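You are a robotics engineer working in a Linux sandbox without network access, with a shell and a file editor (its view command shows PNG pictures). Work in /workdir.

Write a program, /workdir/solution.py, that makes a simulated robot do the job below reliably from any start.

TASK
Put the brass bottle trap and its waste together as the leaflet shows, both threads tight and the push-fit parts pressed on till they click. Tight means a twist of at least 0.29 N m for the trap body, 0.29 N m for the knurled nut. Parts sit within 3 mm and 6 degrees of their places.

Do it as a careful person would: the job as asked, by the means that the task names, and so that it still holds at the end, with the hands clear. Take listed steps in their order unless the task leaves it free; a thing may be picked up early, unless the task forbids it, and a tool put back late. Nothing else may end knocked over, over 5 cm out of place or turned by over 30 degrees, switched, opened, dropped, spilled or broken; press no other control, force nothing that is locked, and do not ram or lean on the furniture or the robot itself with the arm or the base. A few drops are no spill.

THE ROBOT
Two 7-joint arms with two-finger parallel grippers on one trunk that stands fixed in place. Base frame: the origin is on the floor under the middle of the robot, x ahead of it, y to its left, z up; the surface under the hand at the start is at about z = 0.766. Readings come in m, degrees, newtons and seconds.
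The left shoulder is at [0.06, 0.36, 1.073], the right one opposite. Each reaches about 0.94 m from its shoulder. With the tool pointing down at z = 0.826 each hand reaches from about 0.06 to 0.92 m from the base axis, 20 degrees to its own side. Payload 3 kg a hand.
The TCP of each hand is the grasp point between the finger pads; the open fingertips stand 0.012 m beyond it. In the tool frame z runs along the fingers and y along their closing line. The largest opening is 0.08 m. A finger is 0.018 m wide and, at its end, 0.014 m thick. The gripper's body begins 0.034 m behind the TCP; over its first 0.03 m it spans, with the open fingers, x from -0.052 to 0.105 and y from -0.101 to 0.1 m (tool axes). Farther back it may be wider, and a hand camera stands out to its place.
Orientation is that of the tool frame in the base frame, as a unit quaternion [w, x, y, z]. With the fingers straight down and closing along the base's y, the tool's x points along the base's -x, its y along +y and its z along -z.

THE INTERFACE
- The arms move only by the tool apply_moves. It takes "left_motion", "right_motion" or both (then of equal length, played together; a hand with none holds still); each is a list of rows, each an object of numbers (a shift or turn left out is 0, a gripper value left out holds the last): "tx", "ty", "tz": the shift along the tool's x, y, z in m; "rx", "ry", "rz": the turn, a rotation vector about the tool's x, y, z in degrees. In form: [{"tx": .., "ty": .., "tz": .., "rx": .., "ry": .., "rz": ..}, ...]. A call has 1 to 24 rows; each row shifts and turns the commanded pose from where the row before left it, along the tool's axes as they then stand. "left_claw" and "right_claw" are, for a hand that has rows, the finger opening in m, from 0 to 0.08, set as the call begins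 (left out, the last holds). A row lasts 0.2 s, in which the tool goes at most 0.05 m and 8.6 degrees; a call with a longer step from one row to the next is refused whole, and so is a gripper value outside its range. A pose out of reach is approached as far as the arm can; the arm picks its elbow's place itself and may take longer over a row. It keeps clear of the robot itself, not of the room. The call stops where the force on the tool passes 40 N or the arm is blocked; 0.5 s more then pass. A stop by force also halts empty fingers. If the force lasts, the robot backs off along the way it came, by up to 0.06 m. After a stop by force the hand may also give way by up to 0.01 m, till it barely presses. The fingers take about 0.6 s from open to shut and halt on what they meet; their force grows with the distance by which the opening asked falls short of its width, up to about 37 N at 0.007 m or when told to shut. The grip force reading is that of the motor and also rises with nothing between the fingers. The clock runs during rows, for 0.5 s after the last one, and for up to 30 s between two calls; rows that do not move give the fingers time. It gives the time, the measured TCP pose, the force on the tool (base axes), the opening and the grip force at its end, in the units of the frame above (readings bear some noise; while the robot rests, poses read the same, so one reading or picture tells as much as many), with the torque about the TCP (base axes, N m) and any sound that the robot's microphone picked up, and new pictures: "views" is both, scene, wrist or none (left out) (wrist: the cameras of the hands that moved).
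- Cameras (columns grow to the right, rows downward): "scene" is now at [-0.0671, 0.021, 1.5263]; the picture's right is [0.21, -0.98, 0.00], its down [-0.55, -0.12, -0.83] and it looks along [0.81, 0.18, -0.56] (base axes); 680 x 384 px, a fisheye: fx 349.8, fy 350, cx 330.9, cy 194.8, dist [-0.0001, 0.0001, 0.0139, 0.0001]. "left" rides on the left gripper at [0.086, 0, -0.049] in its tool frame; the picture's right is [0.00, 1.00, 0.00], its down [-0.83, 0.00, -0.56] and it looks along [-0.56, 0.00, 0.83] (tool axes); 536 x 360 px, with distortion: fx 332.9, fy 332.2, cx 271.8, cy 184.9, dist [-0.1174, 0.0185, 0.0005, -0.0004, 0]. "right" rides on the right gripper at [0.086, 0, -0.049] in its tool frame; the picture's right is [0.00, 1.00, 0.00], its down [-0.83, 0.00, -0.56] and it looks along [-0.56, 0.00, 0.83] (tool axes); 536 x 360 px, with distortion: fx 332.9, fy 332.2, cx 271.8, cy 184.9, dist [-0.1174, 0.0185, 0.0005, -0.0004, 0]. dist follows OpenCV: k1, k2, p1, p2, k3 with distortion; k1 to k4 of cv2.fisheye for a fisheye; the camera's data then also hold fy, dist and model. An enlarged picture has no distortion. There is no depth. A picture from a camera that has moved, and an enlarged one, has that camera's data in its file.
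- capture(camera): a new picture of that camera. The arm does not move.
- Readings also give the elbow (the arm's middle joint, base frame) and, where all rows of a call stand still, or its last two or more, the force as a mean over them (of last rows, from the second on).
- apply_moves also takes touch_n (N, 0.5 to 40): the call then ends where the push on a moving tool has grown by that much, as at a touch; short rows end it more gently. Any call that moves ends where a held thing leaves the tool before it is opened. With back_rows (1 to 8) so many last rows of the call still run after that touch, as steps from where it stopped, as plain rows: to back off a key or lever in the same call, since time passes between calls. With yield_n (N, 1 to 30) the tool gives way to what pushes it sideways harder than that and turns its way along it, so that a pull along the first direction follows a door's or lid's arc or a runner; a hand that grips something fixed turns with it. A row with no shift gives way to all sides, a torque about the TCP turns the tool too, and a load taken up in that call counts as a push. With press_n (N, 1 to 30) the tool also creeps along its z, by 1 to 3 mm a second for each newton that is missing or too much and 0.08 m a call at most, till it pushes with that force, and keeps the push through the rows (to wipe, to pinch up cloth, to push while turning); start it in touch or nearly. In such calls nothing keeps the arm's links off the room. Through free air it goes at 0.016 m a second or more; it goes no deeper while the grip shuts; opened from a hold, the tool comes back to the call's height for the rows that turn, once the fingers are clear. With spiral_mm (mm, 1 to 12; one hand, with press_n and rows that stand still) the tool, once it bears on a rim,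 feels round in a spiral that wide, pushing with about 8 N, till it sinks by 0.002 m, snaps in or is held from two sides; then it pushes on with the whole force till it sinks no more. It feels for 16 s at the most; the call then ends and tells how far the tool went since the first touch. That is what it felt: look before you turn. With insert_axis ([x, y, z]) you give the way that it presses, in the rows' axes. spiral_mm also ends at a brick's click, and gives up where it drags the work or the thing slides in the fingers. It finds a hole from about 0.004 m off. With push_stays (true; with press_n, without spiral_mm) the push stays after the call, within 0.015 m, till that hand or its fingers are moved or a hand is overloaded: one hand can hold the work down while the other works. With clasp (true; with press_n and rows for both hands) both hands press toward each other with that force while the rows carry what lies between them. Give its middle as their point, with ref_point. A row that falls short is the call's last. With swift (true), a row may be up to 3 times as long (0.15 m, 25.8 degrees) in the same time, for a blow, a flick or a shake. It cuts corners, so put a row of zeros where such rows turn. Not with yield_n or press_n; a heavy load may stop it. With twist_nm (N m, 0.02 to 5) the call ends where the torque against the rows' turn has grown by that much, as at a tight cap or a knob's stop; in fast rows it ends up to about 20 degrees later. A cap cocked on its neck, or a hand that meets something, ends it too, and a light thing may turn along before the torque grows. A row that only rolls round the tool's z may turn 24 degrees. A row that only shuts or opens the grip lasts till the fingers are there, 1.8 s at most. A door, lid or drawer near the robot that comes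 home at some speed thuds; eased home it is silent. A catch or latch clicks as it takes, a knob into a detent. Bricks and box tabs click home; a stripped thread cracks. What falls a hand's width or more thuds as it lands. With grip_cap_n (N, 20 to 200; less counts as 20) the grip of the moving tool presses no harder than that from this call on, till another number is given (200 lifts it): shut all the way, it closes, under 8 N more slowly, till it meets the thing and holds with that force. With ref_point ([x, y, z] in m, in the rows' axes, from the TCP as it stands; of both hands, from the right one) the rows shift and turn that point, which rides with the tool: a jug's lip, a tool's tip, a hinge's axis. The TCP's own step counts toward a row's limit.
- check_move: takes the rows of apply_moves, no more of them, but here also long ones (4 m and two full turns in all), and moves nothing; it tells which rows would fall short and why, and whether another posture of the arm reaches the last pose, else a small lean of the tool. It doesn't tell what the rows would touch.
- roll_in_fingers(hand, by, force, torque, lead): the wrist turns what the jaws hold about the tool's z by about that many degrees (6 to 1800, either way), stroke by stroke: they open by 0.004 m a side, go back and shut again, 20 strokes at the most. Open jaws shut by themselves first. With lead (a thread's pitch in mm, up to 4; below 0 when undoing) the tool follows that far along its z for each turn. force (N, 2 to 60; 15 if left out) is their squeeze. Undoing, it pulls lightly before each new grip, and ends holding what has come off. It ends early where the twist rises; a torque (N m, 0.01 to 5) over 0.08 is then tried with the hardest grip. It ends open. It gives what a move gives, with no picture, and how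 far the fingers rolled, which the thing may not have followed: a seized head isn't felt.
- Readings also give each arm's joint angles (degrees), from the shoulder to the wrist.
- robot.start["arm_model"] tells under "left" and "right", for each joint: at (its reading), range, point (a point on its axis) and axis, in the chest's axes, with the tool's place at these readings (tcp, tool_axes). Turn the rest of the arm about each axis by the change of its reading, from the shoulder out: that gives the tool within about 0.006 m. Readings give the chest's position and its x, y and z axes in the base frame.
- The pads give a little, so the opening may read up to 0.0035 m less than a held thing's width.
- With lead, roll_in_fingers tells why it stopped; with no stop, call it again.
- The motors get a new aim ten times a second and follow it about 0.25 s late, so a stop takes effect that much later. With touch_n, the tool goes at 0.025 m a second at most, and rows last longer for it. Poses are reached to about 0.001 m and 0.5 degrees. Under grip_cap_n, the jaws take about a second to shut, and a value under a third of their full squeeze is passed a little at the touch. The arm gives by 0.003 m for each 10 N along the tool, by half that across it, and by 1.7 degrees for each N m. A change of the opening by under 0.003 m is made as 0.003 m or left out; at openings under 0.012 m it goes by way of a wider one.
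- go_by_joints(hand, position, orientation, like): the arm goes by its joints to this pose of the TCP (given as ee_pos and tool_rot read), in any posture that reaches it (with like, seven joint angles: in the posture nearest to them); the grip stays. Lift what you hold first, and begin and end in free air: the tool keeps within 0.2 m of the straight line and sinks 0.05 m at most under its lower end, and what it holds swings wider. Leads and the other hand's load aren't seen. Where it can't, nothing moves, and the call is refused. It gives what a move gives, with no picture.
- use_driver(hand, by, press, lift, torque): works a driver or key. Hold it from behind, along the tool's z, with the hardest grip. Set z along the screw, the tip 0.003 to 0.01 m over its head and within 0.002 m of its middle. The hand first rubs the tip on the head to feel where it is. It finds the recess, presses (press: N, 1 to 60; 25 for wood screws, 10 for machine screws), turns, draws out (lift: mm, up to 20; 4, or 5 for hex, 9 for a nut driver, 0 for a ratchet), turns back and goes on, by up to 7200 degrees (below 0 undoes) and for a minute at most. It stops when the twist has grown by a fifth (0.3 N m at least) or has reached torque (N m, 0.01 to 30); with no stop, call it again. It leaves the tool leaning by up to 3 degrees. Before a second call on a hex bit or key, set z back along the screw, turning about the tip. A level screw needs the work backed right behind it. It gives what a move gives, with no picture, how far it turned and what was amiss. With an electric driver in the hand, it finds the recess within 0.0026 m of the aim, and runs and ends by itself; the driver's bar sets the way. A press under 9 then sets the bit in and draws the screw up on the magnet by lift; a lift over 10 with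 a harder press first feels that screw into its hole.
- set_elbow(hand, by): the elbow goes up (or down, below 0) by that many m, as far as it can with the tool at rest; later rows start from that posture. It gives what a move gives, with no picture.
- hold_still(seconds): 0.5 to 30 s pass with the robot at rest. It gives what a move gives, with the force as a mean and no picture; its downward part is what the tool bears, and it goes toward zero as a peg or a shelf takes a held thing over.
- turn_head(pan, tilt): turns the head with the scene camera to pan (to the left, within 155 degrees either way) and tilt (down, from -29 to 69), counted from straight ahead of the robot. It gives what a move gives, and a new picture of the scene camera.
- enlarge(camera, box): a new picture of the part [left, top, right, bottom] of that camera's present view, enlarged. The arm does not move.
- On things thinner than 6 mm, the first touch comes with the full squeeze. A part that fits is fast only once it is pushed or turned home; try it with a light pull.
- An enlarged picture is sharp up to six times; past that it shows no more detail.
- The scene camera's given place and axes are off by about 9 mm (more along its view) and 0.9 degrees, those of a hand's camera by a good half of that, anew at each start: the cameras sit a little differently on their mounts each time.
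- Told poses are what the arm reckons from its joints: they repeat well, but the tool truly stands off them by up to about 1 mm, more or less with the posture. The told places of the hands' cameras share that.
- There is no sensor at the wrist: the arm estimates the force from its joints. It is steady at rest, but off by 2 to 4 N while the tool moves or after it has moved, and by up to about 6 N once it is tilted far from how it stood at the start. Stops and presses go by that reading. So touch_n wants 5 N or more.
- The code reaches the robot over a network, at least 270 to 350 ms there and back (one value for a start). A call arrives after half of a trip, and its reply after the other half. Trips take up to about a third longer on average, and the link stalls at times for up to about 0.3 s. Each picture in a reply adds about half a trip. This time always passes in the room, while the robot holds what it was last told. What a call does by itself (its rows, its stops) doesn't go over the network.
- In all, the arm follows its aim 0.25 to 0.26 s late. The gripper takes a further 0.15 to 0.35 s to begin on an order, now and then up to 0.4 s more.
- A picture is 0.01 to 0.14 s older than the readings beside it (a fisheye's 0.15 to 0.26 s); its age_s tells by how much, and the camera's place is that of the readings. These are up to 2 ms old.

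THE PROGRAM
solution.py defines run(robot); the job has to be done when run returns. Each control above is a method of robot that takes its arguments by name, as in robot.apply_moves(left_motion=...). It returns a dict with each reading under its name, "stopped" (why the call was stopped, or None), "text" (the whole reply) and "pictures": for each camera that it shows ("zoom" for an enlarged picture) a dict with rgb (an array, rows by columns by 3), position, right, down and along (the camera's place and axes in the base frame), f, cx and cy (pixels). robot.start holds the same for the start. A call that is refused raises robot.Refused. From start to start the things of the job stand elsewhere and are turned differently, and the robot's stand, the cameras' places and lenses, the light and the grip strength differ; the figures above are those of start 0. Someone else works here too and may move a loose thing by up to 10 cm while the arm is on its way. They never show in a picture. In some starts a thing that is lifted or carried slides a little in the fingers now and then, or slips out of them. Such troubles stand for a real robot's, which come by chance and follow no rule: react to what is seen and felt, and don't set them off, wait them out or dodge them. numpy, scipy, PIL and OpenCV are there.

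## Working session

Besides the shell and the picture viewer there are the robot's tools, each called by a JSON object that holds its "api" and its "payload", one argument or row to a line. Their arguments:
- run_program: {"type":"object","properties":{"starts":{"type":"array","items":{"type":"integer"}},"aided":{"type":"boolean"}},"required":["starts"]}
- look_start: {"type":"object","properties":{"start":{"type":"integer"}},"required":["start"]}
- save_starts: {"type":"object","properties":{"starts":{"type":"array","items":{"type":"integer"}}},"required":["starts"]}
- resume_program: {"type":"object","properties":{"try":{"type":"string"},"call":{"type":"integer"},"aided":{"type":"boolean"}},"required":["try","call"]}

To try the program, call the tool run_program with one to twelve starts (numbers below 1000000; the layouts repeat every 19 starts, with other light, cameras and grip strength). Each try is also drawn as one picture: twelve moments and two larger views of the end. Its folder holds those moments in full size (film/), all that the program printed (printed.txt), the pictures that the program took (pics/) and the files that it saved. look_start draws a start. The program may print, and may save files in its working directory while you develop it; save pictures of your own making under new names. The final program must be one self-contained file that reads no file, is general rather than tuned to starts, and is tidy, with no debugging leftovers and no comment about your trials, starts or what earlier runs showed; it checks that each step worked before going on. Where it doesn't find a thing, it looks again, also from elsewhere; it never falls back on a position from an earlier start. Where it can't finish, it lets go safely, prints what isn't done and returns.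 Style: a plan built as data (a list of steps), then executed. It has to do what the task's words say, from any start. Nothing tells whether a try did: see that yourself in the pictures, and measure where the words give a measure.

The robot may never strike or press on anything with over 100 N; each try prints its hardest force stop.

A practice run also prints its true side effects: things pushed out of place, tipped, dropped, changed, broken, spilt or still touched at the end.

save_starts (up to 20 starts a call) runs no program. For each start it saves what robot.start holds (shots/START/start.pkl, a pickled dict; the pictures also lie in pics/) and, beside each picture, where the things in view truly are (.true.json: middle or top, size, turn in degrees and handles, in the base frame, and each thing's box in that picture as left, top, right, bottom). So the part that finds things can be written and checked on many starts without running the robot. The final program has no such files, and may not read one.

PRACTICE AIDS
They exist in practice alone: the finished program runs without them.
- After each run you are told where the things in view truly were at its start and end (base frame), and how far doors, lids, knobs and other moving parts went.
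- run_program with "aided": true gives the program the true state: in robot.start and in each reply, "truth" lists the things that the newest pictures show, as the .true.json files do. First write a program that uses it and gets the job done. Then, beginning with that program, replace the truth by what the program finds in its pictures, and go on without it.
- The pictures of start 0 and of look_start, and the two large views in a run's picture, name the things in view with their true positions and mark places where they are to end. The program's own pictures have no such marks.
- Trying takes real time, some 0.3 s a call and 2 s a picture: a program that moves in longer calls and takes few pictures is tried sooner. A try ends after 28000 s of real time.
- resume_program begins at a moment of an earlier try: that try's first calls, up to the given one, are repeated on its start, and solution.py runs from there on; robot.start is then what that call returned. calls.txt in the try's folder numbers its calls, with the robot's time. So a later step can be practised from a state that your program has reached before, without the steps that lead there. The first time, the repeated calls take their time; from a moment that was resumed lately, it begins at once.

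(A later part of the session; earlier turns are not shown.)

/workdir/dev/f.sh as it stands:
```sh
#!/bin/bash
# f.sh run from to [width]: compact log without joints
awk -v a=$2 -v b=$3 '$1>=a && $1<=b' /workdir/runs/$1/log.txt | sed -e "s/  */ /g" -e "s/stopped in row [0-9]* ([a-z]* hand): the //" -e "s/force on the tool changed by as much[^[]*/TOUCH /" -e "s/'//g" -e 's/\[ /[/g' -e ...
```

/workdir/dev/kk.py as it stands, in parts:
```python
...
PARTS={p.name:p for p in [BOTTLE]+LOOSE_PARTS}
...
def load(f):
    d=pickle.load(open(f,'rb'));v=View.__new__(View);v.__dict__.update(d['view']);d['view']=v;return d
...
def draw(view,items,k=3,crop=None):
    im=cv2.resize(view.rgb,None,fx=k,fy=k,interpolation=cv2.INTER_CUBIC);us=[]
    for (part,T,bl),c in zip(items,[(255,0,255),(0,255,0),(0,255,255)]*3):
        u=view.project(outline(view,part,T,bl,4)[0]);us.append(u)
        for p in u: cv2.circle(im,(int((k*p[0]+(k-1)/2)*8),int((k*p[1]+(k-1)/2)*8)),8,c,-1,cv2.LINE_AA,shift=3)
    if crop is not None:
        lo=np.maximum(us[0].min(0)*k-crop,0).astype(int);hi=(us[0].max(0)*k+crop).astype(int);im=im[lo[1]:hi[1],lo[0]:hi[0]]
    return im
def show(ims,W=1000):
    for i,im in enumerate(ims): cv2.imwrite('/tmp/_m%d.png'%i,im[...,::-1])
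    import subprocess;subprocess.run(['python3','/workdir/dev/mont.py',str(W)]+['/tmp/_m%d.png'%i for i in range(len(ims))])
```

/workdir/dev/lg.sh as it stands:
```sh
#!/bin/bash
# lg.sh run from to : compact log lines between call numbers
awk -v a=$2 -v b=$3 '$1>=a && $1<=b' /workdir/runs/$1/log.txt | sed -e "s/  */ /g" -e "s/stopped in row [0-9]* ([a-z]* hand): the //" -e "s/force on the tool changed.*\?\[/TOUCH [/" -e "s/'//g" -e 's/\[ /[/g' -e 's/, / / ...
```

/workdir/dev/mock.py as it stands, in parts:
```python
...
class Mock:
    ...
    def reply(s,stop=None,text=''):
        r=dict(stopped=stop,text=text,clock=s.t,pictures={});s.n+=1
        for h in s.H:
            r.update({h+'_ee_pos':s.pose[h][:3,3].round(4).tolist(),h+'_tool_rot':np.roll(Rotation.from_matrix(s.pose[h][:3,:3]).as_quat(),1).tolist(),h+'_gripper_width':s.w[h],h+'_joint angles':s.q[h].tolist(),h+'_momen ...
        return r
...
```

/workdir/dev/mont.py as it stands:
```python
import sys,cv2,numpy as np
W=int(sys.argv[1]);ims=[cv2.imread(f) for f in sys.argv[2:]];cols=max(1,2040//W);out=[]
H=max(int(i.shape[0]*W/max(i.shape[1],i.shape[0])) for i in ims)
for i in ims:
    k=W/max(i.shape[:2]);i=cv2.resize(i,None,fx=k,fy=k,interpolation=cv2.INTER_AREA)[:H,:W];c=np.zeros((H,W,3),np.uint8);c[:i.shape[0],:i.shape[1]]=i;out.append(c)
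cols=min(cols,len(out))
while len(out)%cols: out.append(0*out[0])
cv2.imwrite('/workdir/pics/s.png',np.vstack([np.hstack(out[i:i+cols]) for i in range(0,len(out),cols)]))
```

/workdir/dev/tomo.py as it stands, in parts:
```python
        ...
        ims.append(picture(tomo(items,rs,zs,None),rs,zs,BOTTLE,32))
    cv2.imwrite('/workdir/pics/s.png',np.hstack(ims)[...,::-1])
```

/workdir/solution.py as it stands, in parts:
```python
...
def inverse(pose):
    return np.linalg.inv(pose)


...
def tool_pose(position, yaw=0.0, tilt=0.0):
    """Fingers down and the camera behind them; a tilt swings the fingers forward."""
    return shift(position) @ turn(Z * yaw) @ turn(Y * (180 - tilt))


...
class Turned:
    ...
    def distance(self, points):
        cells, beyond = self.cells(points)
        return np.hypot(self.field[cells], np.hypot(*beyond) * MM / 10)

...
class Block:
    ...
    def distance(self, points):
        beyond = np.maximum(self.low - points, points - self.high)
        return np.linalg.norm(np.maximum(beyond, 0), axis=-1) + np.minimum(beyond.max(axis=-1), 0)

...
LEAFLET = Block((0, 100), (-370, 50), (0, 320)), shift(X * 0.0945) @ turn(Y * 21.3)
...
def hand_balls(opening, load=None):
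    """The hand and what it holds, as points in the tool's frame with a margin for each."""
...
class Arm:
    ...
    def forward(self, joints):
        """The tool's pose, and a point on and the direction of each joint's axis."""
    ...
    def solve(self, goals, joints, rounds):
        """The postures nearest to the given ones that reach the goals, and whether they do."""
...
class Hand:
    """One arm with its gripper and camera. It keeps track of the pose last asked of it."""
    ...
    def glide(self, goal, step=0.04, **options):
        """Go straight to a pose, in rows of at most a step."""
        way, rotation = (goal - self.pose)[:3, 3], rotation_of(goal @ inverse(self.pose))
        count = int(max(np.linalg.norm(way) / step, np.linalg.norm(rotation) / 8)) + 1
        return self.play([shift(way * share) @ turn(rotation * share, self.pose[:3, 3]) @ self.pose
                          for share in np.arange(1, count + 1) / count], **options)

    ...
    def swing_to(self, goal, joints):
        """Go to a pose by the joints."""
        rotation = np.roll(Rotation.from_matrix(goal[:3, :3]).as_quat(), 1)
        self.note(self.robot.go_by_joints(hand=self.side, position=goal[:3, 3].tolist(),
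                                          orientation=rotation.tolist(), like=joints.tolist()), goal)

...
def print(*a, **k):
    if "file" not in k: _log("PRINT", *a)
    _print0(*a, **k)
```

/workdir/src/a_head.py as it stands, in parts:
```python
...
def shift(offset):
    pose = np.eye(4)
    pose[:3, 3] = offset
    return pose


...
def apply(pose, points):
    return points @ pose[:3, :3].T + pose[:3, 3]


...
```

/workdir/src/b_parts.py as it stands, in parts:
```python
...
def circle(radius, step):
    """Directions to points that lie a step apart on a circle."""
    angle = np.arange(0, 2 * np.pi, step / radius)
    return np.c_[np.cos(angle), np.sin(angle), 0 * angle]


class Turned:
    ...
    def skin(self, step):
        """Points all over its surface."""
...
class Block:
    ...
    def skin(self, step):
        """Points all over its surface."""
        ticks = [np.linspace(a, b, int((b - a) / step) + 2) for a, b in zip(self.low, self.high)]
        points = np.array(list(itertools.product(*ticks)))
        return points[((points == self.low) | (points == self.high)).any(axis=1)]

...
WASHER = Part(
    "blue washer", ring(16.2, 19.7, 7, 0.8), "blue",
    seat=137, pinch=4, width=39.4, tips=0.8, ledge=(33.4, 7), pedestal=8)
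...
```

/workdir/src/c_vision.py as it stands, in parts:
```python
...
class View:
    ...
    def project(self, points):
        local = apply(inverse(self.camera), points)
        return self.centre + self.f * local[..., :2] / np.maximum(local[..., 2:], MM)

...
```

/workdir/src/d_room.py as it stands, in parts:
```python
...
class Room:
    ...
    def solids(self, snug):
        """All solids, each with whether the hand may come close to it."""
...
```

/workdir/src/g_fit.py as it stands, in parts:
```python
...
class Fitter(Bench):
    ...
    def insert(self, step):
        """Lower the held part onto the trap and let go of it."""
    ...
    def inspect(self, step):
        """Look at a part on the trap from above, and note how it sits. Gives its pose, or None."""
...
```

```bash
cd /workdir; dev/f.sh 018_start12 321 399 240; echo; dev/lg.sh 018_start3 372 380 240
```

```text
321 917 LOCATE trap body 0.58 kit [686.81 123.86 775.1 ] moved [1.16 -0.06] fine [-0.22 0.24] TRUE [0.685 0.108 0.879] yaw -91.0 tilt 0 z [0.846 0.912]
321 917 INSPECT knurled nut 0.69 0.67 0.68 0.70 mid [686.99 123.56 911.86] lean 0.0 head 0.3 foot 902.4 height 127.3 TRUE [0.685 0.124 0.912] yaw -77.0 tilt 0 z [0.903 0.922]
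321 917 ===== 10 put the waste body on the inlet tube till it clicks cpu 498 real 2406
322 942 l 2 [686.5 76.4 1000. ] y-89.8 l61.9 F [2.9 0.3 2.3] w58.9  
323 946 go_by l 0 [329.5 430.4 1080.1] y-0.1 l0.0 F [1.8 -2.2 0.4] w58.9  
324 950 go_by r 0 [622.2 -16.2 894. ] y60.0 l14.9 F [-1.2 -1.5 -0.1] w58.6  
325 951 r 1 {_claw: 0.0714} [622.2 -16.6 894.2] y60.0 l15.0 F [-1.2 -1.7 -0.2] w71.7  
326 951 EXAMINE waste body 0.62 0.63 mid [634.39 0.66 800.1 ] lean 0.0 head 0.0 foot 775.1 TRUE [0.634 0.0 0.8] yaw -90.0 tilt 0 z [0.775 0.825]
327 954 r 2 [629.7 -6.5 850. ] y60.0 l15.0 F [0.3 1.1 0.3] w71.7  
328 954 EXAMINE waste body 0.58 0.59 mid [633.98 0.35 800.1 ] lean 0.0 head 0.0 foot 775.1 TRUE [0.634 0.0 0.8] yaw -90.0 tilt 0 z [0.775 0.825]
329 957 r 1 [629.6 -6.7 850. ] y60.0 l15.0 F [0.6 1.0 0.0] w71.7  
330 960 r 9 {touch_n: 7} [634.1 -0.2 816.8] y60.0 l15.0 F [-1.3 0.1 0.8] w71.7  
331 961 r 1 {cap: 200 _claw: 0.0} [634.1 0.2 817.2] y59.9 l15.0 F [-1.3 -0.1 0.7] w57.3  
332 963 r 3 [633.5 0.3 847.2] y59.9 l14.9 F [-1.0 -0.6 -3.2] w57.3  
333 967 r 4 [634.2 0.2 996.4] y59.9 l14.9 F [-1.5 0.2 -3.4] w57.3  
334 969 go_by r 0 [686.8 123.6 1054.3] y50.6 l15.1 F [-1.3 0.0 -2.3] w57.0  
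335 969 LOCATE inlet tube 0.65 kit [685.98 125.26 775.1 ] moved [-0.83 1.4 ] fine [0.5 0.05] TRUE [0.685 0.124 0.923] yaw -13.0 tilt 0 z [0.868 0.978]
335 969 LINEUP waste body 0.60 0.59 0.60 in-hand change [0.95 0.65 0. ] foot [1.37 0.87 0.01] [0.51 -0.95 -0.11] mid [687.84 124.23 1037.3 ] lean 1.3 head -9.5 foot 1012.3 TRUE [0.687 0.123 1.038] yaw -104.0 tilt 1 z [1.012 1.063]
336 972 r 3 [685.7 125. 1022.8] y50.1 l14.3 F [-0.9 -0.9 -1.8] w57.0  
337 976 r 11 {touch_n: 8} [685.6 124.9 1005.6] y50.1 l14.3 F [-2.0 -0.9 0.5] w57.0  force on the tool changed by as mu 
338 977 r 3 {touch_n: 8} [685.7 125.1 1005.4] y50.1 l14.5 F [-2.6 -1.6 6.3] w57.0  
339 979 r 6 {touch_n: 18} [685.9 125. 1005.1] y50.1 l14.5 F [-0.8 -2.0 13.2] w57.0  
340 981 r 1 {_claw: 0.0664} [685.8 124.9 1005.2] y50.1 l14.5 F [-0.4 -0.9 0.0] w66.9  
341 983 r 4 [676.6 113.4 1053.1] y50.0 l14.0 F [-0.9 -1.3 -1.0] w66.9  
342 983 LOCATE inlet tube 0.54 kit [684.95 124.22 775.1 ] moved [-1.03 -1.04] fine [-0.61 -1.25] TRUE [0.685 0.124 0.923] yaw -13.0 tilt 0 z [0.868 0.978]
342 983 INSPECT waste body 0.55 0.57 0.56 0.57 mid [686.63 125.99 986.63] lean 0.0 head -9.8 foot 961.6 height 186.5 TRUE [0.685 0.124 0.988] yaw -105.0 tilt 0 z [0.963 1.013]
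343 994 go_by r 0 [330.2 -430. 1080.4] y0.2 l0.3 F [0.1 -0.3 0.1] w66.9  
344 998 go_by l 0 [685. 124.4 1070. ] y-89.7 l0.3 F [0.4 -0.9 1.0] w58.9  
345 1000 l 1 {_claw: 0.024} [685.2 124.6 1069.8] y-89.7 l0.3 F [0.7 -1.0 1.3] w24.0  
346 1000 LOCATE inlet tube 0.51 kit [686.83 123.56 775.1 ] moved [1.88 -0.66] fine [0.22 0.31] TRUE [0.685 0.124 0.923] yaw -13.0 tilt 0 z [0.868 0.978]
347 1003 l 3 [687.3 124.2 1029.7] y-89.7 l0.3 F [1.0 -2.2 0.3] w24.0  
348 1008 l 20 {touch_n: 31} [687.4 123.7 1024.3] y-89.6 l0.2 F [-4.2 1.0 22.4] w24.0  [heard: snap]
349 1009 l 1 [687.2 123.8 1029.7] y-89.7 l0.3 F [-0.1 -2.2 -0.8] w24.0  
350 1010 l 2 [686.7 124.3 1089.7] y-89.7 l0.1 F [2.4 -1.6 0.1] w24.0  
350 1010 PRESSED waste body True
351 1010 LOCATE inlet tube 0.53 kit [685.24 126.58 775.1 ] moved [-1.59 3.02] fine [-1.04 2.29] TRUE [0.685 0.124 0.923] yaw -13.0 tilt 0 z [0.868 0.978]
351 1010 INSPECT waste body 0.58 0.57 0.58 0.58 mid [687.06 122.12 985.28] lean 0.0 head -9.8 foot 960.3 height 185.2 TRUE [0.685 0.124 0.987] yaw -105.0 tilt 0 z [0.962 1.012]
351 1010 ===== 11 put the white seal on the waste body cpu 539 real 2590
352 1026 go_by l 0 [614.2 -100.3 937.2] y-55.0 l0.3 F [1.5 -0.4 3.1] w24.0  
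353 1027 l 2 [614.3 -100.6 877.6] y-55.1 l0.3 F [0.6 -2.0 2.3] w24.0  
354 1028 l 1 {_claw: 0.0229} [614.2 -100.6 877.8] y-55.1 l0.1 F [1.1 -2.0 2.4] w24.0  
355 1028 EXAMINE white seal 0.82 0.84 mid [635.75 -90.36 786.1 ] lean 0.0 head 0.0 foot 783.1 TRUE [0.634 -0.09 0.786] yaw -90.0 tilt 0 z [0.783 0.789]
356 1031 l 2 [616.5 -103.4 824.3] y-55.1 l0.3 F [1.2 -1.4 0.4] w24.0  
357 1031 EXAMINE white seal 0.76 0.78 mid [635.92 -90.06 786.1 ] lean 0.0 head 0.0 foot 783.1 TRUE [0.634 -0.09 0.786] yaw -90.0 tilt 0 z [0.783 0.789]
358 1033 l 1 [616.6 -103.1 823.8] y-55.1 l0.1 F [1.7 -1.6 -0.3] w24.0  
359 1036 l 8 {touch_n: 7} [617.3 -103.4 798.6] y-55.1 l0.2 F [1.6 -1.4 2.2] w24.0  TOUCH 
360 1037 l 2 {touch_n: 7} [617.6 -103.4 798.6] y-55.1 l0.1 F [1.0 -0.7 1.9] w24.0  TOUCH 
361 1039 l 1 {cap: 20 _claw: 0.0} [616.1 -103.8 798.8] y-55.1 l0.3 F [-0.4 0.4 1.8] w9.0  
362 1040 l 3 [616.9 -103.4 828. ] y-55.1 l0.3 F [0.9 -1.3 0.2] w9.0  
363 1045 l 5 [616.6 -104.1 1028.8] y-55.1 l0.3 F [1.6 -0.9 0.2] w9.0  
364 1047 go_by l 0 [670.5 109.3 1062.7] y-44.9 l0.1 F [1.1 -3.1 0.9] w9.0  
365 1047 LOCATE waste body 0.51 kit [687.21 123.9 775.1 ] moved [1.96 -2.68] fine [0.1 0.15] TRUE [0.685 0.124 0.987] yaw -105.0 tilt 0 z [0.962 1.012]
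365 1047 LINEUP white seal 0.54 0.50 0.47 in-hand change [2.16 -0.13 0.54] foot [2.22 -0.09 0.54] [0.77 -1.08 0. ] mid [689.32 125.86 1050.49] lean 1.2 head 10.1 foot 1047.5 TRUE [0.687 0.125 1.051] yaw -83.0 tilt 1 z [1.047 1.055]
366 1052 l 3 [668.6 107.1 1030.3] y-44.9 l1.3 F [1.4 -1.7 2.0] w3.5  
367 1053 l 8 {touch_n: 6} [668.7 107.1 1030.5] y-44.9 l1.3 F [2.5 -1.4 1.4] w0.0  held thing left the tool; the comman 
367 1053 PRINT Trying to put the white seal on the waste body: it slipped out of the fingers
368 1053 LOCATE waste body 0.53 kit [686.77 124.6 775.1 ] moved [-0.43 0.7 ] fine [0.15 0.11] TRUE [0.685 0.124 0.987] yaw -105.0 tilt 0 z [0.962 1.012]
368 1053 INSPECT white seal 0.62 0.60 0.47 0.52 mid [686.47 125.14 1009.25] lean 0.0 head 0.3 foot 1006.2 height 231.1 TRUE [0.685 0.124 1.009] yaw -83.0 tilt 0 z [1.006 1.012]
369 1053 LOCATE waste body 0.53 kit [686.57 124.63 775.1 ] moved [-0.2 0.03] fine [0.06 0.07] TRUE [0.685 0.124 0.987] yaw -105.0 tilt 0 z [0.962 1.012]
369 1053 INSPECT white seal 0.62 0.59 0.53 0.60 mid [686.6 125.13 1008.98] lean 0.0 head 0.3 foot 1006.0 height 230.9 TRUE [0.685 0.124 1.009] yaw -83.0 tilt 0 z [1.006 1.012]
369 1053 ===== 12 put the flange on the waste body till it clicks cpu 566 real 2685
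370 1073 l 2 [588.4 107.2 1029.5] y-44.9 l1.1 F [3.0 -3.7 2.3] w0.0  
371 1076 go_by l 0 [554.5 -176.4 933.9] y-30.0 l0.2 F [2.9 -3.2 0.9] w0.0  
372 1078 l 3 [633.9 -176.9 874.1] y-30.0 l0.1 F [1.5 -2.4 1.1] w0.0  
373 1080 l 1 {_claw: 0.0714} [633.9 -176.9 874. ] y-30.0 l0.1 F [1.4 -2.5 1.1] w71.7  
374 1080 EXAMINE flange 0.61 0.63 mid [636.64 -180.8 784.1 ] lean 0.0 head 0.0 foot 775.1 TRUE [0.634 -0.18 0.784] yaw -90.0 tilt 0 z [0.775 0.793]
375 1083 l 2 [636.6 -181. 819.4] y-30.0 l0.1 F [3.2 -0.8 2.4] w71.7  
376 1083 EXAMINE flange 0.63 0.65 mid [636.01 -180.18 784.1 ] lean 0.0 head 0.0 foot 775.1 TRUE [0.634 -0.18 0.784] yaw -90.0 tilt 0 z [0.775 0.793]
377 1086 l 1 [635.3 -180. 818.5] y-30.0 l0.1 F [2.2 -2.1 2.4] w71.7  
378 1088 l 7 {touch_n: 7} [635.9 -179.9 793.3] y-30.0 l0.1 F [1.8 -3.6 2.8] w71.7  
379 1090 l 1 {cap: 200 _claw: 0.0} [635.7 -180. 793.3] y-30.0 l0.1 F [1.3 -3.6 2.9] w57.0  
380 1092 l 3 [636. -179.9 823. ] y-30.0 l0.1 F [2.3 -0.8 0.3] w57.0  
381 1096 l 3 [635.8 -179.7 922.6] y-30.0 l0.1 F [1.2 -2.4 0.4] w57.0  
382 1098 go_by l 0 [688.9 123.1 1065.3] y-39.8 l0.0 F [0.9 -3.1 -0.9] w57.0  
383 1098 LOCATE waste body 0.57 kit [687.86 123.71 775.1 ] moved [1.29 -0.93] fine [0.2 -0.23] TRUE [0.685 0.124 0.987] yaw -105.0 tilt 0 z [0.962 1.012]
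383 1098 LINEUP flange 0.59 0.46 0.62 in-hand change [0.36 1.16 0. ] foot [0.38 1.12 0. ] [-0.27 -0.1 0.01] mid [689.26 124.26 1056.3 ] lean 0.3 head -9.8 foot 1047.3 TRUE [0.688 0.123 1.056] yaw -100.0 tilt 0 z [1.047 1.065]
384 1103 l 3 [687.3 122.4 1032.5] y-39.7 l0.1 F [1.7 -1.5 1.2] w57.0  
385 1106 l 10 {touch_n: 8} [687.6 122.6 1019.5] y-39.7 l0.2 F [1.5 -1.5 2.3] w57.0  TOUCH 
386 1107 l 3 {touch_n: 8} [687.7 122.6 1019.4] y-39.7 l0.1 F [0.3 -1.1 8.5] w57.0  
387 1109 l 7 {touch_n: 18} [688.3 122.5 1019.4] y-39.7 l0.2 F [-2.5 -0.1 17.2] w57.0  
388 1112 l 1 {_claw: 0.0664} [688. 122.6 1019.6] y-39.7 l0.2 F [1.2 -1.9 1.2] w66.2  
389 1113 l 3 [687.8 122.4 1068.8] y-39.7 l0.3 F [1.6 -1.9 -0.9] w66.2  
390 1113 LOCATE waste body 0.56 kit [687.72 123.12 775.1 ] moved [-0.14 -0.59] fine [-0.05 0.43] TRUE [0.686 0.124 0.987] yaw -104.0 tilt 0 z [0.962 1.012]
390 1113 INSPECT flange 0.64 0.69 0.66 0.65 mid [688.93 122.79 1008.77] lean 0.0 head -9.7 foot 999.8 height 224.7 TRUE [0.686 0.124 1.01] yaw -100.0 tilt 0 z [1.001 1.019]
391 1123 go_by l 0 [687.4 123.3 1075.3] y-89.6 l0.2 F [1.1 -0.1 0.1] w66.2  
392 1124 l 1 {_claw: 0.028} [687.4 123.3 1075.4] y-89.7 l0.2 F [1.0 -0.1 0.1] w28.2  
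393 1124 LOCATE waste body 0.55 kit [686.85 123.57 775.1 ] moved [-0.87 0.46] fine [0.12 0.33] TRUE [0.686 0.124 0.987] yaw -104.0 tilt 0 z [0.962 1.012]
394 1129 l 3 [686.2 123.7 1035.9] y-89.7 l0.0 F [2.6 -2.4 2.0] w28.2  
395 1134 l 20 {touch_n: 31} [686.6 123.3 1030.7] y-89.7 l0.2 F [-2.5 -1.1 25.3] w28.5  [heard: snap]
396 1135 l 1 [686.8 123.4 1035.8] y-89.7 l0.1 F [1.3 -1.4 0.2] w28.2  
397 1136 l 2 [687. 123.9 1095.3] y-89.7 l0.2 F [2.1 -3.1 -0.4] w28.2  
397 1136 PRESSED flange True
398 1136 LOCATE waste body 0.58 kit [686.35 123.34 775.1 ] moved [-0.51 -0.23] fine [0.12 -0.24] TRUE [0.685 0.124 0.987] yaw -105.0 tilt 0 z [0.962 1.012]
398 1136 INSPECT flange 0.69 0.68 0.68 0.68 mid [686.99 123.59 1009.13] lean 0.0 head -9.7 foot 1000.1 height 225.0 TRUE [0.685 0.124 1.009] yaw -100.0 tilt 0 z [1.0 1.018]
398 1136 ===== 13 put the hair catcher on the flange cpu 594 real 2846
399 1167 go_by l 0 [682.3 -32.5 1017.2] y-130.0 l45.0 F [2.9 2.4 3.6] w28.2  
399 1167 PRINT DEV TIME LIMIT
399 1167 END cpu 616 real 2891

 372 993 SURVEY white seal None
 373 999 go_by r 0 [634.1 75.1 1055. ] y-50.1 l0.2 F [0.9 0.8 -1.4] M [-0.25 0.03 0.2] w18.1 q [40 33 -4 73 2 74 86] 
 374 999 SURVEY white seal None
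 375 1004 go_by r 0 [580.3 -285.1 1054.9] y0.1 l0.3 F [-0.1 1.7 -0.3] M [-0.3 0.04 0.08] w18.1 q [17 -3 -9 124 0 58 8] 
 376 1004 SURVEY white seal None
 377 1008 go_by r 0 [330.1 -430.2 1080.2] y0.2 l0.1 F [-0.1 1.1 0.5] M [-0.13 0.04 0.0] w18.1 q [-3 -53 -10 161 -9 72 -7] 
 378 1012 go_by l 0 [381.3 -222.7 1055.1] y-0.1 l0.3 F [0.1 0.1 -0.4] M [-0.12 -0.09 -0.12] w32.9 q [15 35 60 90 -31 73 79] 
 379 1012 SURVEY white seal mid [770.87 18.8 786.3 ] lean 0.0 head 0.0 foot 783.3
 380 1021 go_by l 0 [329.8 430.2 1080.2] y-0.1 l0.1 F [0.8 -0.7 -0.3] M [0.11 0.03 0.0] w32.9 q [-3 -53 -10 161 -9 72 -6] 
 380 1021 PRINT Trying to put the white seal on the waste body: there is no clear way
 380 1021 PRINT Trying to put the white seal on the waste body: there is no clear way
 380 1021 PRINT Trying to put the white seal on the waste body: there is no clear way
 380 1021 PRINT Trying to put the white seal on the waste body: there is no clear way
 380 1021 ===== 15 take the hands clear cpu 481 real 2642
 380 1021 PRINT Not done: put the white seal on the waste body; put the flange on the waste body till it clicks; put the hair catcher on the flange; put the dome on the hair catcher till it clicks
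 380 1021 END cpu 481 real 2642
```

```bash
cd /workdir; cat dev/t_model.py; cat dev/tomo.py; cat > dev/t_see.py <<'E'
import sys
sys.path.insert(0,'/workdir/dev')
from kk import *
name=sys.argv[1];kinds=sys.argv[2].split(',');N=int(sys.argv[3]);part=PARTS[name];ims=[]
for f in sorted(glob.glob('/workdir/runs/%s*/k*.pkl'%(sys.argv[4] if len(sys.argv)>4 else '018'))):
    if not any(k in f for k in kinds): continue
    d=load(f)
    if d.get('part')!=name or d.get('result') is None: continue
    v=d['view'];T=d['result'];u=v.project(apply(T,part.shape.skin(.004)))
    if name=="inlet tube": u=v.project(apply(T,circle(1,.2)*.018+Z*.11))
    lo=np.maximum(u.min(0)-12,0).astype(int);hi=(u.max(0)+12).astype(int)
    im=cv2.resize(v.rgb[lo[1]:hi[1],lo[0]:hi[0]],(480,int(480*(hi-lo)[1]/(hi-lo)[0])),interpolation=cv2.INTER_CUBIC)
    cv2.putText(im,f[14:],(3,14),0,.45,(0,255,0),1);ims.append(im)
ims=ims[::max(1,len(ims)//N)][:N]
H=max(i.shape[0] for i in ims);ims=[np.pad(i,((0,H-len(i)),(0,0),(0,0))) for i in ims]+[np.zeros((H,480,3),np.uint8)]*(-len(ims)%3)
cv2.imwrite('/workdir/pics/s.png',np.vstack([np.hstack(ims[i:i+3]) for i in range(0,len(ims),3)])[...,::-1])
E
python3 dev/t_see.py "inlet tube" inspect 6
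```

```text
from tomo import *
import time
items=[]
for s in (0,1,2,9):
    vs,kit=cal_views('017_start%d'%s)
    for v in (vs[1],vs[3],vs[6],vs[7]):
        top=Part('t',Turned([(0,50,0),(26.7,50,0),(26.7,66),(21.8,66),(21.8,83),(18.7,83,1.1),(18.7,52,0),(0,52)]),'brass')
        sc,T=fit(v,BOTTLE,kit,level(.003)+[slide(unit(kit[:3,3]-v.eye),.002)]);items.append([v,shift(Z*.0008)@T])
P=dict(rr=32.7,rz=26.5,sz=10,sw=55,line=61.8,sh=66,core=21,th=72.5,ro=21.7,ri=18.8,ch=1.0,il=65.5,co=.5,cs=.5)
def model(p):
    return Part("bottle",Turned([(0,p['sz']),(p['rr'],p['sz'],0),(p['rr'],p['rz']),(26.7,p['rz']),(26.7,p['sh'],p['cs']),(p['core'],p['sh']),(p['core'],p['th']),(p['ro'],p['th'],0),(p['ro'],83,p['co']),(p['ri'],83,p['ch']),(p['ri'],20,0),(0,20)],lines=[(26.7,p['line']),(p['ri'],p['il'])]),'brass',extras=[(Block((-p['sw'],p['sw']),(-p['sw'],p['sw']),(0,p['sz'])),np.eye(4))])
def score(p,keep=False):
    m=model(p);out=[]
    for it in items:
        sc,T=search(it[0],m,it[1],level(.0004)+[slide(unit(it[1][:3,3]-it[0].eye),.0006)],1.2,rounds=7);out.append(sc)
        if keep: it[1]=T
    return np.mean(out)
best=score(P,True);best=score(P,True);print(best,flush=True)
STEP=dict(rr=.3,rz=.8,sz=.6,sw=.3,line=.5,sh=.4,core=.4,th=.6,ro=.2,ri=.2,il=.6)
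for k in (1,.5):
    for n,d in STEP.items():
        for sg in (1,-1):
            moved=False
            while True:
                Q=dict(P);Q[n]=round(P[n]+sg*d*k,2)
                if Q[n]<=0: break
                s=score(Q)
                if s>best+1e-4: P,best,moved=Q,s,True
                else: break
            if moved: break
        print(n,P[n],round(best,4),flush=True)
    best=score(P,True);print(P,best)
m=model(P);show([draw(items[i][0],[(m,items[i][1],[])],3,20) for i in (2,3,14,15)],1000)
from kk import *
import json,os
def cal_views(run):
    """the 8 calibration views of a run with their corrections"""
    fs=sorted(glob.glob('/workdir/runs/%s/pics/*_zoom.json'%run));st=pickle.load(open('/workdir/runs/%s/step02.pkl'%run,'rb'));out=[]
    for i,f in enumerate(fs[1:9]):
        j=json.load(open(f));j['rgb']=cv2.imread(f[:-4]+'png')[...,::-1].copy()
        if 'along' not in j: j['along']=j.get('look',j.get('forward'))
        out.append(View(j,st['corr'][1 if i<4 else 0],1))
    return out,st['state']['kit']
def tomo(items,rs,zs,shape_of,hide=True):
    """mean edge strength on circles (r,z); items: (view,pose,blockers)"""
    num=np.zeros((len(zs),len(rs)));den=num.copy()+1e-9
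    a=np.arange(0,360,4.);ways=np.c_[np.cos(np.radians(a)),np.sin(np.radians(a)),0*a];tang=np.cross(Z,ways)
    for v,T,bl in items:
        im=cv2.GaussianBlur(v.rgb.astype(np.float32),(0,0),1.0);gx,gy=cv2.Sobel(im,-1,1,0)/8,cv2.Sobel(im,-1,0,1)/8
        for j,z in enumerate(zs):
            P=apply(T,(rs[:,None,None]*ways+Z*z)*MM);u=v.project(P).astype(np.float32);t=v.project(P+1e-4*tang@T[:3,:3].T)-u;n=unit(t[...,::-1]*[-1,1])
            g=np.linalg.norm(cv2.remap(gx,u[...,0],u[...,1],1)*n[...,:1]+cv2.remap(gy,u[...,0],u[...,1],1)*n[...,1:],axis=2);g=g/(g+8)
            Q=P.reshape(-1,3);ok=v.shows(Q)
            if j%5==0:
                Q2=P[2::5,::2].reshape(-1,3);Q2=Q2+unit(v.eye-Q2)*0.0022;vis=unhidden(v,Q2,bl).reshape(-1,45).repeat(5,0).repeat(2,1);vis=np.resize(vis,g.shape)
            ok=ok.reshape(g.shape)&vis;num[j]+=(g*ok).sum(1);den[j]+=ok.sum(1)
    return num/den*(den>15*len(items)/2)
def picture(m,rs,zs,part,k=24):
    m=np.clip((m-np.percentile(m[m>0],20))/(m.max()-np.percentile(m[m>0],20)),0,1);d=rs[1]-rs[0]
    im=cv2.applyColorMap((255*m[::-1]).astype(np.uint8),cv2.COLORMAP_INFERNO);im=cv2.resize(im,None,fx=k*d,fy=k*d,interpolation=cv2.INTER_CUBIC)
    px=lambda r,z:(int((r-rs[0]+d/2)*k),int((zs[-1]-z+d/2)*k))
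    for c in part.shape.circles: cv2.circle(im,px(*(c/MM)),3,(0,255,0),-1)
    for z in range(int(zs[0])+1,int(zs[-1])+1):
        if z%2==0: cv2.putText(im,str(z),(0,px(0,z)[1]+4),0,.4,(255,255,255),1);cv2.line(im,(22,px(0,z)[1]),(30,px(0,z)[1]),(255,255,255))
    for r in range(int(rs[0])+1,int(rs[-1])+1):
        cv2.line(im,(px(r,0)[0],0),(px(r,0)[0],6),(255,255,255))
        if r%2==0: cv2.putText(im,str(r),(px(r,0)[0]-8,20),0,.4,(255,255,255),1)
    return im[...,::-1]
if __name__=='__main__':
    items=[]
    for s in (0,1,2,9):
        vs,kit=cal_views('017_start%d'%s)
        for v in vs[1:4]+vs[5:]:
            sc,T=fit(v,BOTTLE,kit,level(.003)+[slide(unit(kit[:3,3]-v.eye),.002)]);print(s,round(sc,2),(T-kit)[:3,3]*1e3);items.append((v,T,BOTTLE.solids(T)[:1]))
    ims=[]
    for rs,zs in ((np.arange(15,30,.2),np.arange(58,88,.2)),(np.arange(23,38,.2),np.arange(8,38,.2))):
        ims.append(picture(tomo(items,rs,zs,None),rs,zs,BOTTLE,32))
    cv2.imwrite('/workdir/pics/s.png',np.hstack(ims)[...,::-1])
```

View /workdir/pics/s.png

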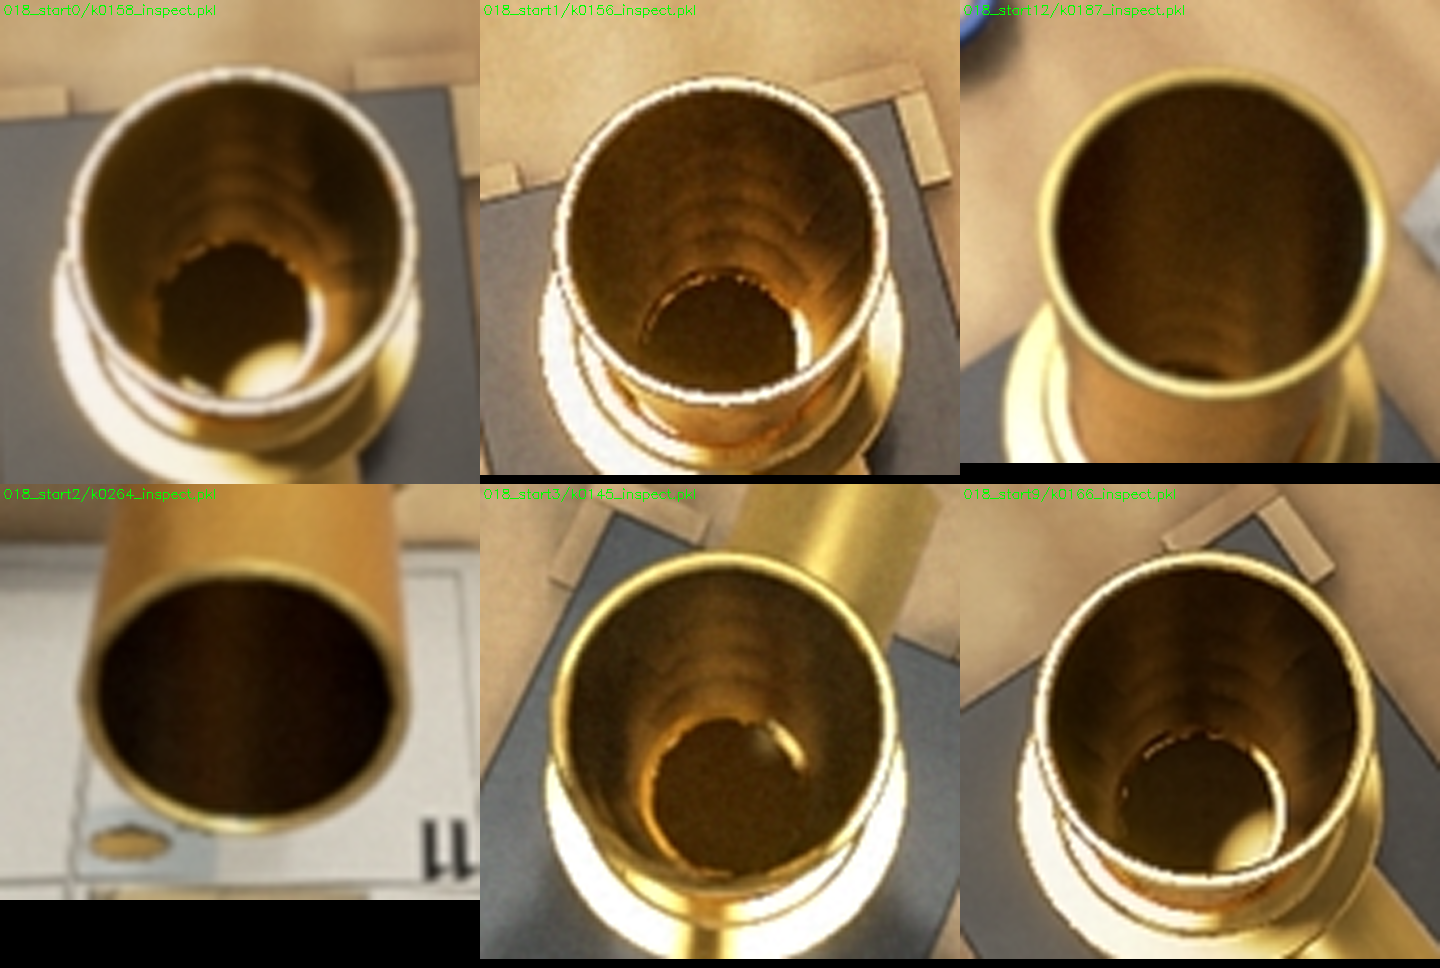

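```bash
cd /workdir; grep -h "INSPECT blue\|INSPECT black\|INSPECT knur" runs/018*/log.txt | sed 's/  */ /g' | cut -c1-190; python3 - <<'E'
import sys
sys.path.insert(0,'/workdir/dev')
from kk import *
ims=[]
for f in sorted(glob.glob('/workdir/runs/018*/k*inspect.pkl')):
    d=load(f)
    if d['part']=='blue washer':
        st=d['after'];seat=st['kit']@shift(Z*.137);bl=[s for n,T in st['fitted'].items() if n!='blue washer' for s in PARTS[n].solids(st['kit']@T)]
        ims.append(draw(d['view'],[(WASHER,seat,bl),(WASHER,d['result'],bl)],5,50))
show(ims[:6],500)
E
```

```text
 52 148 INSPECT black seal 0.63 0.66 0.65 0.64 mid [583.49 126.98 844.28] lean 0.0 head -10.0 foot 841.8 height 66.9 TRUE [0.583, 0.126, 0.843] yaw -112.0 tilt 0 z [0.841, 0.846]
 186 510 INSPECT blue washer 0.77 0.77 0.70 0.73 mid [584.85 127.07 917.39] lean 0.0 head -100.0 foot 913.9 height 139.0 TRUE [0.584, 0.126, 0.915] yaw 166.0 tilt 0 z [0.912, 0.919]
 205 570 INSPECT knurled nut 0.69 0.68 0.68 0.69 mid [584.31 124.99 918.39] lean 0.0 head 50.0 foot 908.9 height 134.0 TRUE [0.583, 0.125, 0.918] yaw -40.0 tilt 0 z [0.909, 0.928]
 273 754 INSPECT knurled nut 0.73 0.79 0.71 0.75 None TRUE [0.584, 0.125, 0.912] yaw -52.0 tilt 0 z [0.903, 0.922]
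 284 790 INSPECT knurled nut 0.73 0.77 0.79 0.81 None TRUE [0.584, 0.125, 0.912] yaw -56.0 tilt 0 z [0.903, 0.922]
 295 825 INSPECT knurled nut 0.73 0.78 0.82 0.77 mid [584.38 128.19 910.42] lean 10.2 head 0.4 foot 901.1 height 126.2 TRUE [0.584, 0.125, 0.912] yaw -57.0 tilt 0 z [0.903, 0.922]
 51 141 INSPECT black seal 0.66 0.68 0.68 0.65 mid [581.46 74.93 845.19] lean 0.0 head -9.8 foot 842.7 height 67.8 TRUE [0.583, 0.075, 0.843] yaw -95.0 tilt 0 z [0.841, 0.846]
 184 460 INSPECT blue washer 0.78 0.77 0.70 0.77 mid [580.75 76.92 918.56] lean 0.0 head -109.8 foot 915.1 height 140.2 TRUE [0.583, 0.076, 0.915] yaw 159.0 tilt 0 z [0.912, 0.919]
 194 489 INSPECT blue washer 0.75 0.75 0.76 0.75 mid [580.74 77.81 920.3 ] lean 0.0 head -109.8 foot 916.8 height 141.9 TRUE [0.583, 0.075, 0.915] yaw 159.0 tilt 0 z [0.912, 0.919]
 216 560 INSPECT knurled nut 0.68 0.68 0.69 0.69 mid [582.81 75.65 917.99] lean 0.0 head 50.2 foot 908.5 height 133.6 TRUE [0.583, 0.075, 0.918] yaw -39.0 tilt 0 z [0.909, 0.928]
 299 771 INSPECT knurled nut 0.75 0.77 0.78 0.70 mid [580.3 76.58 910.15] lean 0.0 head 0.2 foot 900.6 height 125.7 TRUE [0.582, 0.076, 0.912] yaw -56.0 tilt 0 z [0.903, 0.922]
 51 144 INSPECT black seal 0.67 0.67 0.67 0.67 mid [683.61 124.44 844.17] lean 0.0 head -19.8 foot 841.7 height 66.6 TRUE [0.683, 0.125, 0.843] yaw -112.0 tilt 0 z [0.841, 0.846]
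 215 625 INSPECT blue washer 0.76 0.76 0.70 0.70 mid [685.02 125.02 918.05] lean 0.0 head -59.7 foot 914.5 height 139.4 TRUE [0.684, 0.125, 0.915] yaw -150.0 tilt 0 z [0.912, 0.919]
 241 712 INSPECT knurled nut 0.62 0.63 0.62 0.63 mid [683.69 125.45 918.79] lean 0.0 head 30.3 foot 909.3 height 134.2 TRUE [0.684, 0.125, 0.918] yaw -61.0 tilt 0 z [0.909, 0.928]
 321 917 INSPECT knurled nut 0.69 0.67 0.68 0.70 mid [686.99 123.56 911.86] lean 0.0 head 0.3 foot 902.4 height 127.3 TRUE [0.685, 0.124, 0.912] yaw -77.0 tilt 0 z [0.903, 0.922]
 51 140 INSPECT black seal 0.65 0.65 0.67 0.72 mid [586.05 124.85 840.7 ] lean 15.7 head -10.4 foot 838.3 height 64.3 TRUE [0.583, 0.125, 0.843] yaw -98.0 tilt 0 z [0.841, 0.846]
 59 159 INSPECT black seal 0.66 0.60 0.70 0.69 mid [584.54 125.78 842.84] lean 0.0 head -10.4 foot 840.3 height 66.3 TRUE [0.583, 0.125, 0.843] yaw -98.0 tilt 0 z [0.841, 0.846]
 290 750 INSPECT blue washer 0.75 0.75 0.69 0.67 mid [584.11 125.64 916.29] lean 0.0 head -69.4 foot 912.8 height 138.8 TRUE [0.583, 0.125, 0.915] yaw -180.0 tilt 0 z [0.912, 0.919]
 309 813 INSPECT knurled nut 0.66 0.66 0.67 0.66 mid [583.81 125.03 916.91] lean 0.0 head 50.6 foot 907.4 height 133.4 TRUE [0.583, 0.125, 0.918] yaw -40.0 tilt 0 z [0.909, 0.928]
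 392 1024 INSPECT knurled nut 0.67 0.63 0.71 0.70 mid [585.2 125.58 909.16] lean 0.0 head 0.6 foot 899.7 height 125.7 TRUE [0.584, 0.125, 0.912] yaw -57.0 tilt 0 z [0.903, 0.922]
 51 140 INSPECT black seal 0.65 0.65 0.64 0.63 mid [584.33 -23.66 845.21] lean 0.0 head -20.7 foot 842.7 height 67.4 TRUE [0.584, -0.025, 0.843] yaw -115.0 tilt 0 z [0.841, 0.846]
 173 476 INSPECT blue washer 0.75 0.76 0.72 0.71 mid [583.81 -23.48 919.16] lean 0.0 head -80.6 foot 915.7 height 140.4 TRUE [0.584, -0.025, 0.915] yaw -170.0 tilt 0 z [0.912, 0.919]
 183 504 INSPECT blue washer 0.76 0.76 0.76 0.76 mid [584.47 -20.64 920.07] lean 0.0 head -80.6 foot 916.6 height 141.3 TRUE [0.584, -0.025, 0.915] yaw -170.0 tilt 0 z [0.912, 0.919]
 209 594 INSPECT knurled nut 0.62 0.61 0.42 0.62 mid [583.28 -23.27 917.41] lean 0.0 head -60.5 foot 907.9 height 132.6 TRUE [0.583, -0.024, 0.918] yaw -152.0 tilt 0 z [0.909, 0.928]
 292 792 INSPECT knurled nut 0.73 0.69 0.74 0.75 mid [580.99 -25.21 911.28] lean 0.0 head -0.6 foot 901.8 height 126.5 TRUE [0.582, -0.025, 0.912] yaw -170.0 tilt 0 z [0.903, 0.922]
 51 147 INSPECT black seal 0.68 0.70 0.70 0.69 mid [684.3 73.77 844.98] lean 0.0 head -20.6 foot 842.5 height 67.4 TRUE [0.683, 0.075, 0.843] yaw -115.0 tilt 0 z [0.841, 0.846]
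 194 517 INSPECT blue washer 0.77 0.77 0.72 0.68 mid [684.21 75.34 918.64] lean 0.0 head -100.4 foot 915.1 height 140.0 TRUE [0.684, 0.075, 0.915] yaw 169.0 tilt 0 z [0.912, 0.919]
 204 547 INSPECT blue washer 0.75 0.76 0.76 0.75 mid [684.87 76.67 919.41] lean 0.0 head -100.4 foot 915.9 height 140.8 TRUE [0.684, 0.075, 0.915] yaw 169.0 tilt 0 z [0.912, 0.919]
 223 609 INSPECT knurled nut 0.65 0.64 0.66 0.54 mid [682.54 75.42 919.57] lean 0.0 head 39.5 foot 910.1 height 135.0 TRUE [0.683, 0.075, 0.918] yaw -50.0 tilt 0 z [0.909, 0.928]
 302 808 INSPECT knurled nut 0.72 0.74 0.73 0.71 mid [685.28 74.26 911.77] lean 0.0 head -0.5 foot 902.3 height 127.2 TRUE [0.684, 0.075, 0.912] yaw -66.0 tilt 0 z [0.903, 0.922]
```

View /workdir/pics/s.png

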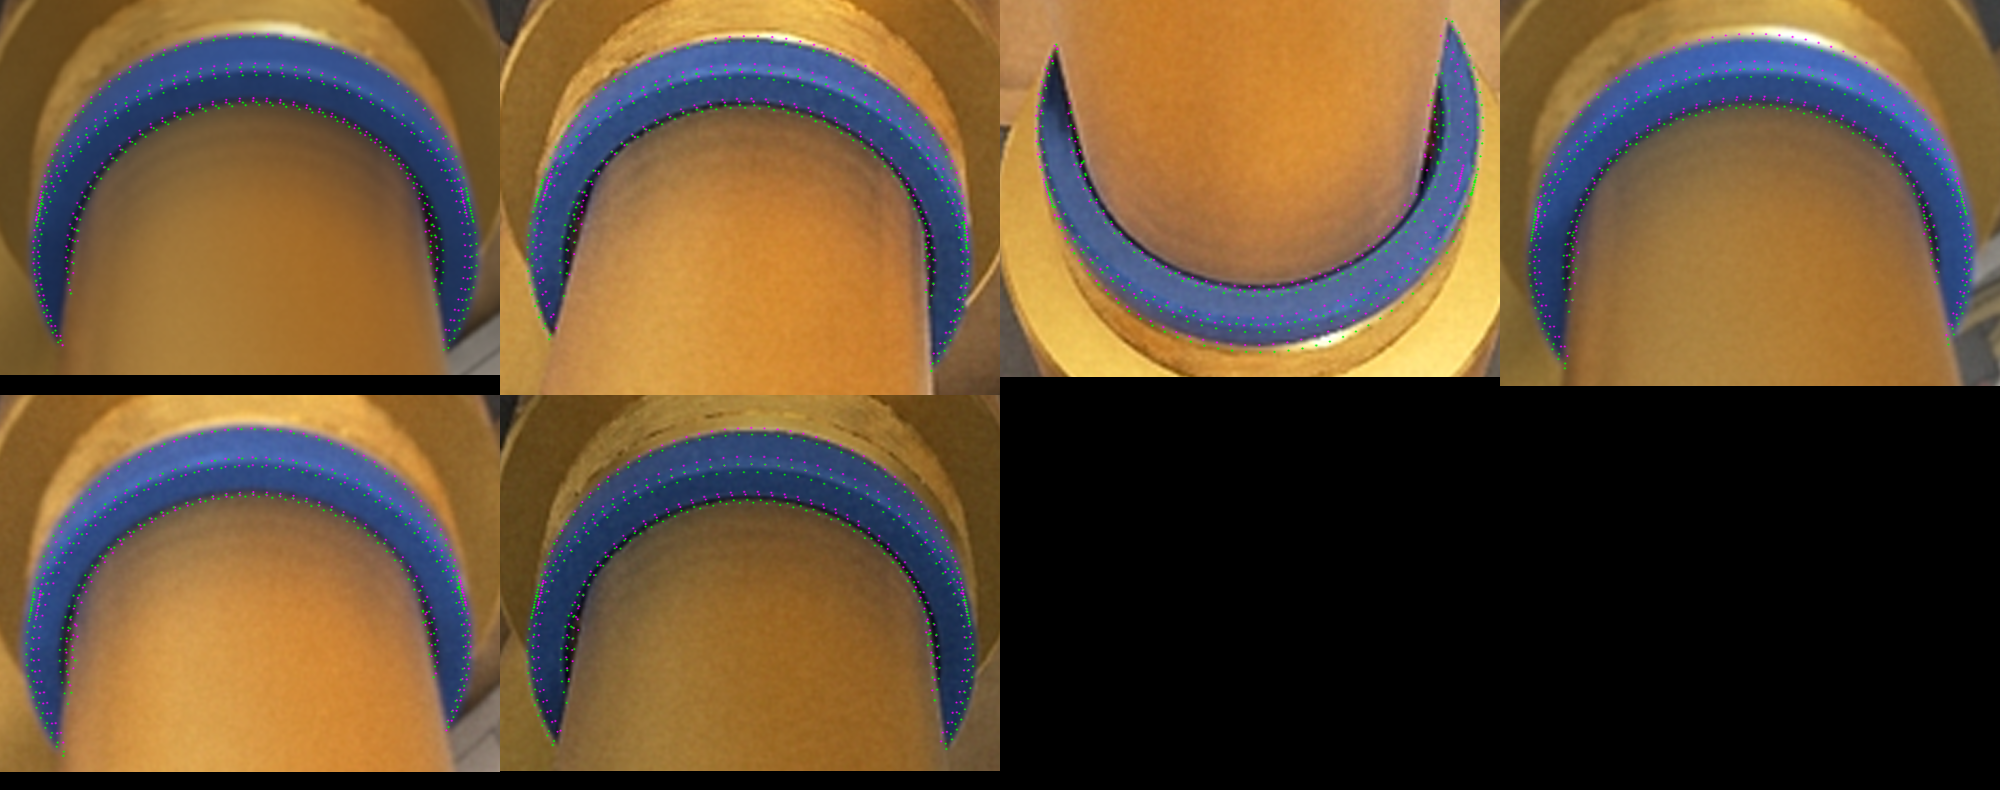

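```bash
cd /workdir; cat src/[a-e]_*.py > solution.py; cat >> solution.py <<'E'
def run(robot):
    np.set_printoptions(precision=1,suppress=True)
    h=Hand(robot,"left",[]);r=Hand(robot,"right",[])
    r.glide(tool_pose([0.5,-0.25,1.15]))
    split=1 if robot.start["left_ee_pos"][0]*1e4%2<1 else 1
    def leaf():
        t=robot.capture(camera="right").get("truth") or []
        return [(x["centre"],x["yaw"],x["tilt"]) for x in t if "leaflet" in x["name"]]
    q0=np.array([12,13,17,114,-5,53,10.]);q1=np.array([12,18,8,117,81,2,93.])
    kit=shift([.583,.075,.775]);print(leaf())
    for pieces in (4,1):
      for dx in ((-.01,0.005) if pieces>1 else (-.06,-.045,-.03,-.015,0)):
        A=shift(X*dx)@tool_pose([.5822,.0759,.9911],-22.3);B=shift(X*dx)@tool_pose([.710,.2073,.991],155,-45)
        a=h.arm.solve(A[None],q0[None],30)[0][0];b=h.arm.solve(B[None],q1[None],30)[0][0]
        h.glide(shift([-.12,0,.06])@h.pose) if dx!=-.01 else h.glide(shift([0,0,.05])@h.pose)
        W=shift([-.1,0,.06])@A;h.swing_to(W,h.arm.solve(W[None],a[None],30)[0][0]);h.glide(A);h.swing_to(A,a);a=h.joints;before=leaf()
        Q=np.linspace(a,b,pieces+1)[1:];got=[a]
        for q in Q[:-1]: h.swing_to(h.arm.forward(q[None])[0][0],q);got.append(h.joints)
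        h.swing_to(B,b);got.append(h.joints)
        Q=np.vstack([np.linspace(u,v,30) for u,v in zip(got,got[1:])]);T=h.arm.forward(Q)[0];pts,_=hand_balls(.08)
        g=LEAFLET[0].distance(apply(inverse(kit@LEAFLET[1]),pts@np.swapaxes(T[:,:3,:3],1,2)+T[:,None,:3,3])).min()
        print(pieces,dx,"gap %.0f"%(g*1e3),a,h.joints,before,leaf(),h.reply["clock"])
E
```

```text
(no output)
```

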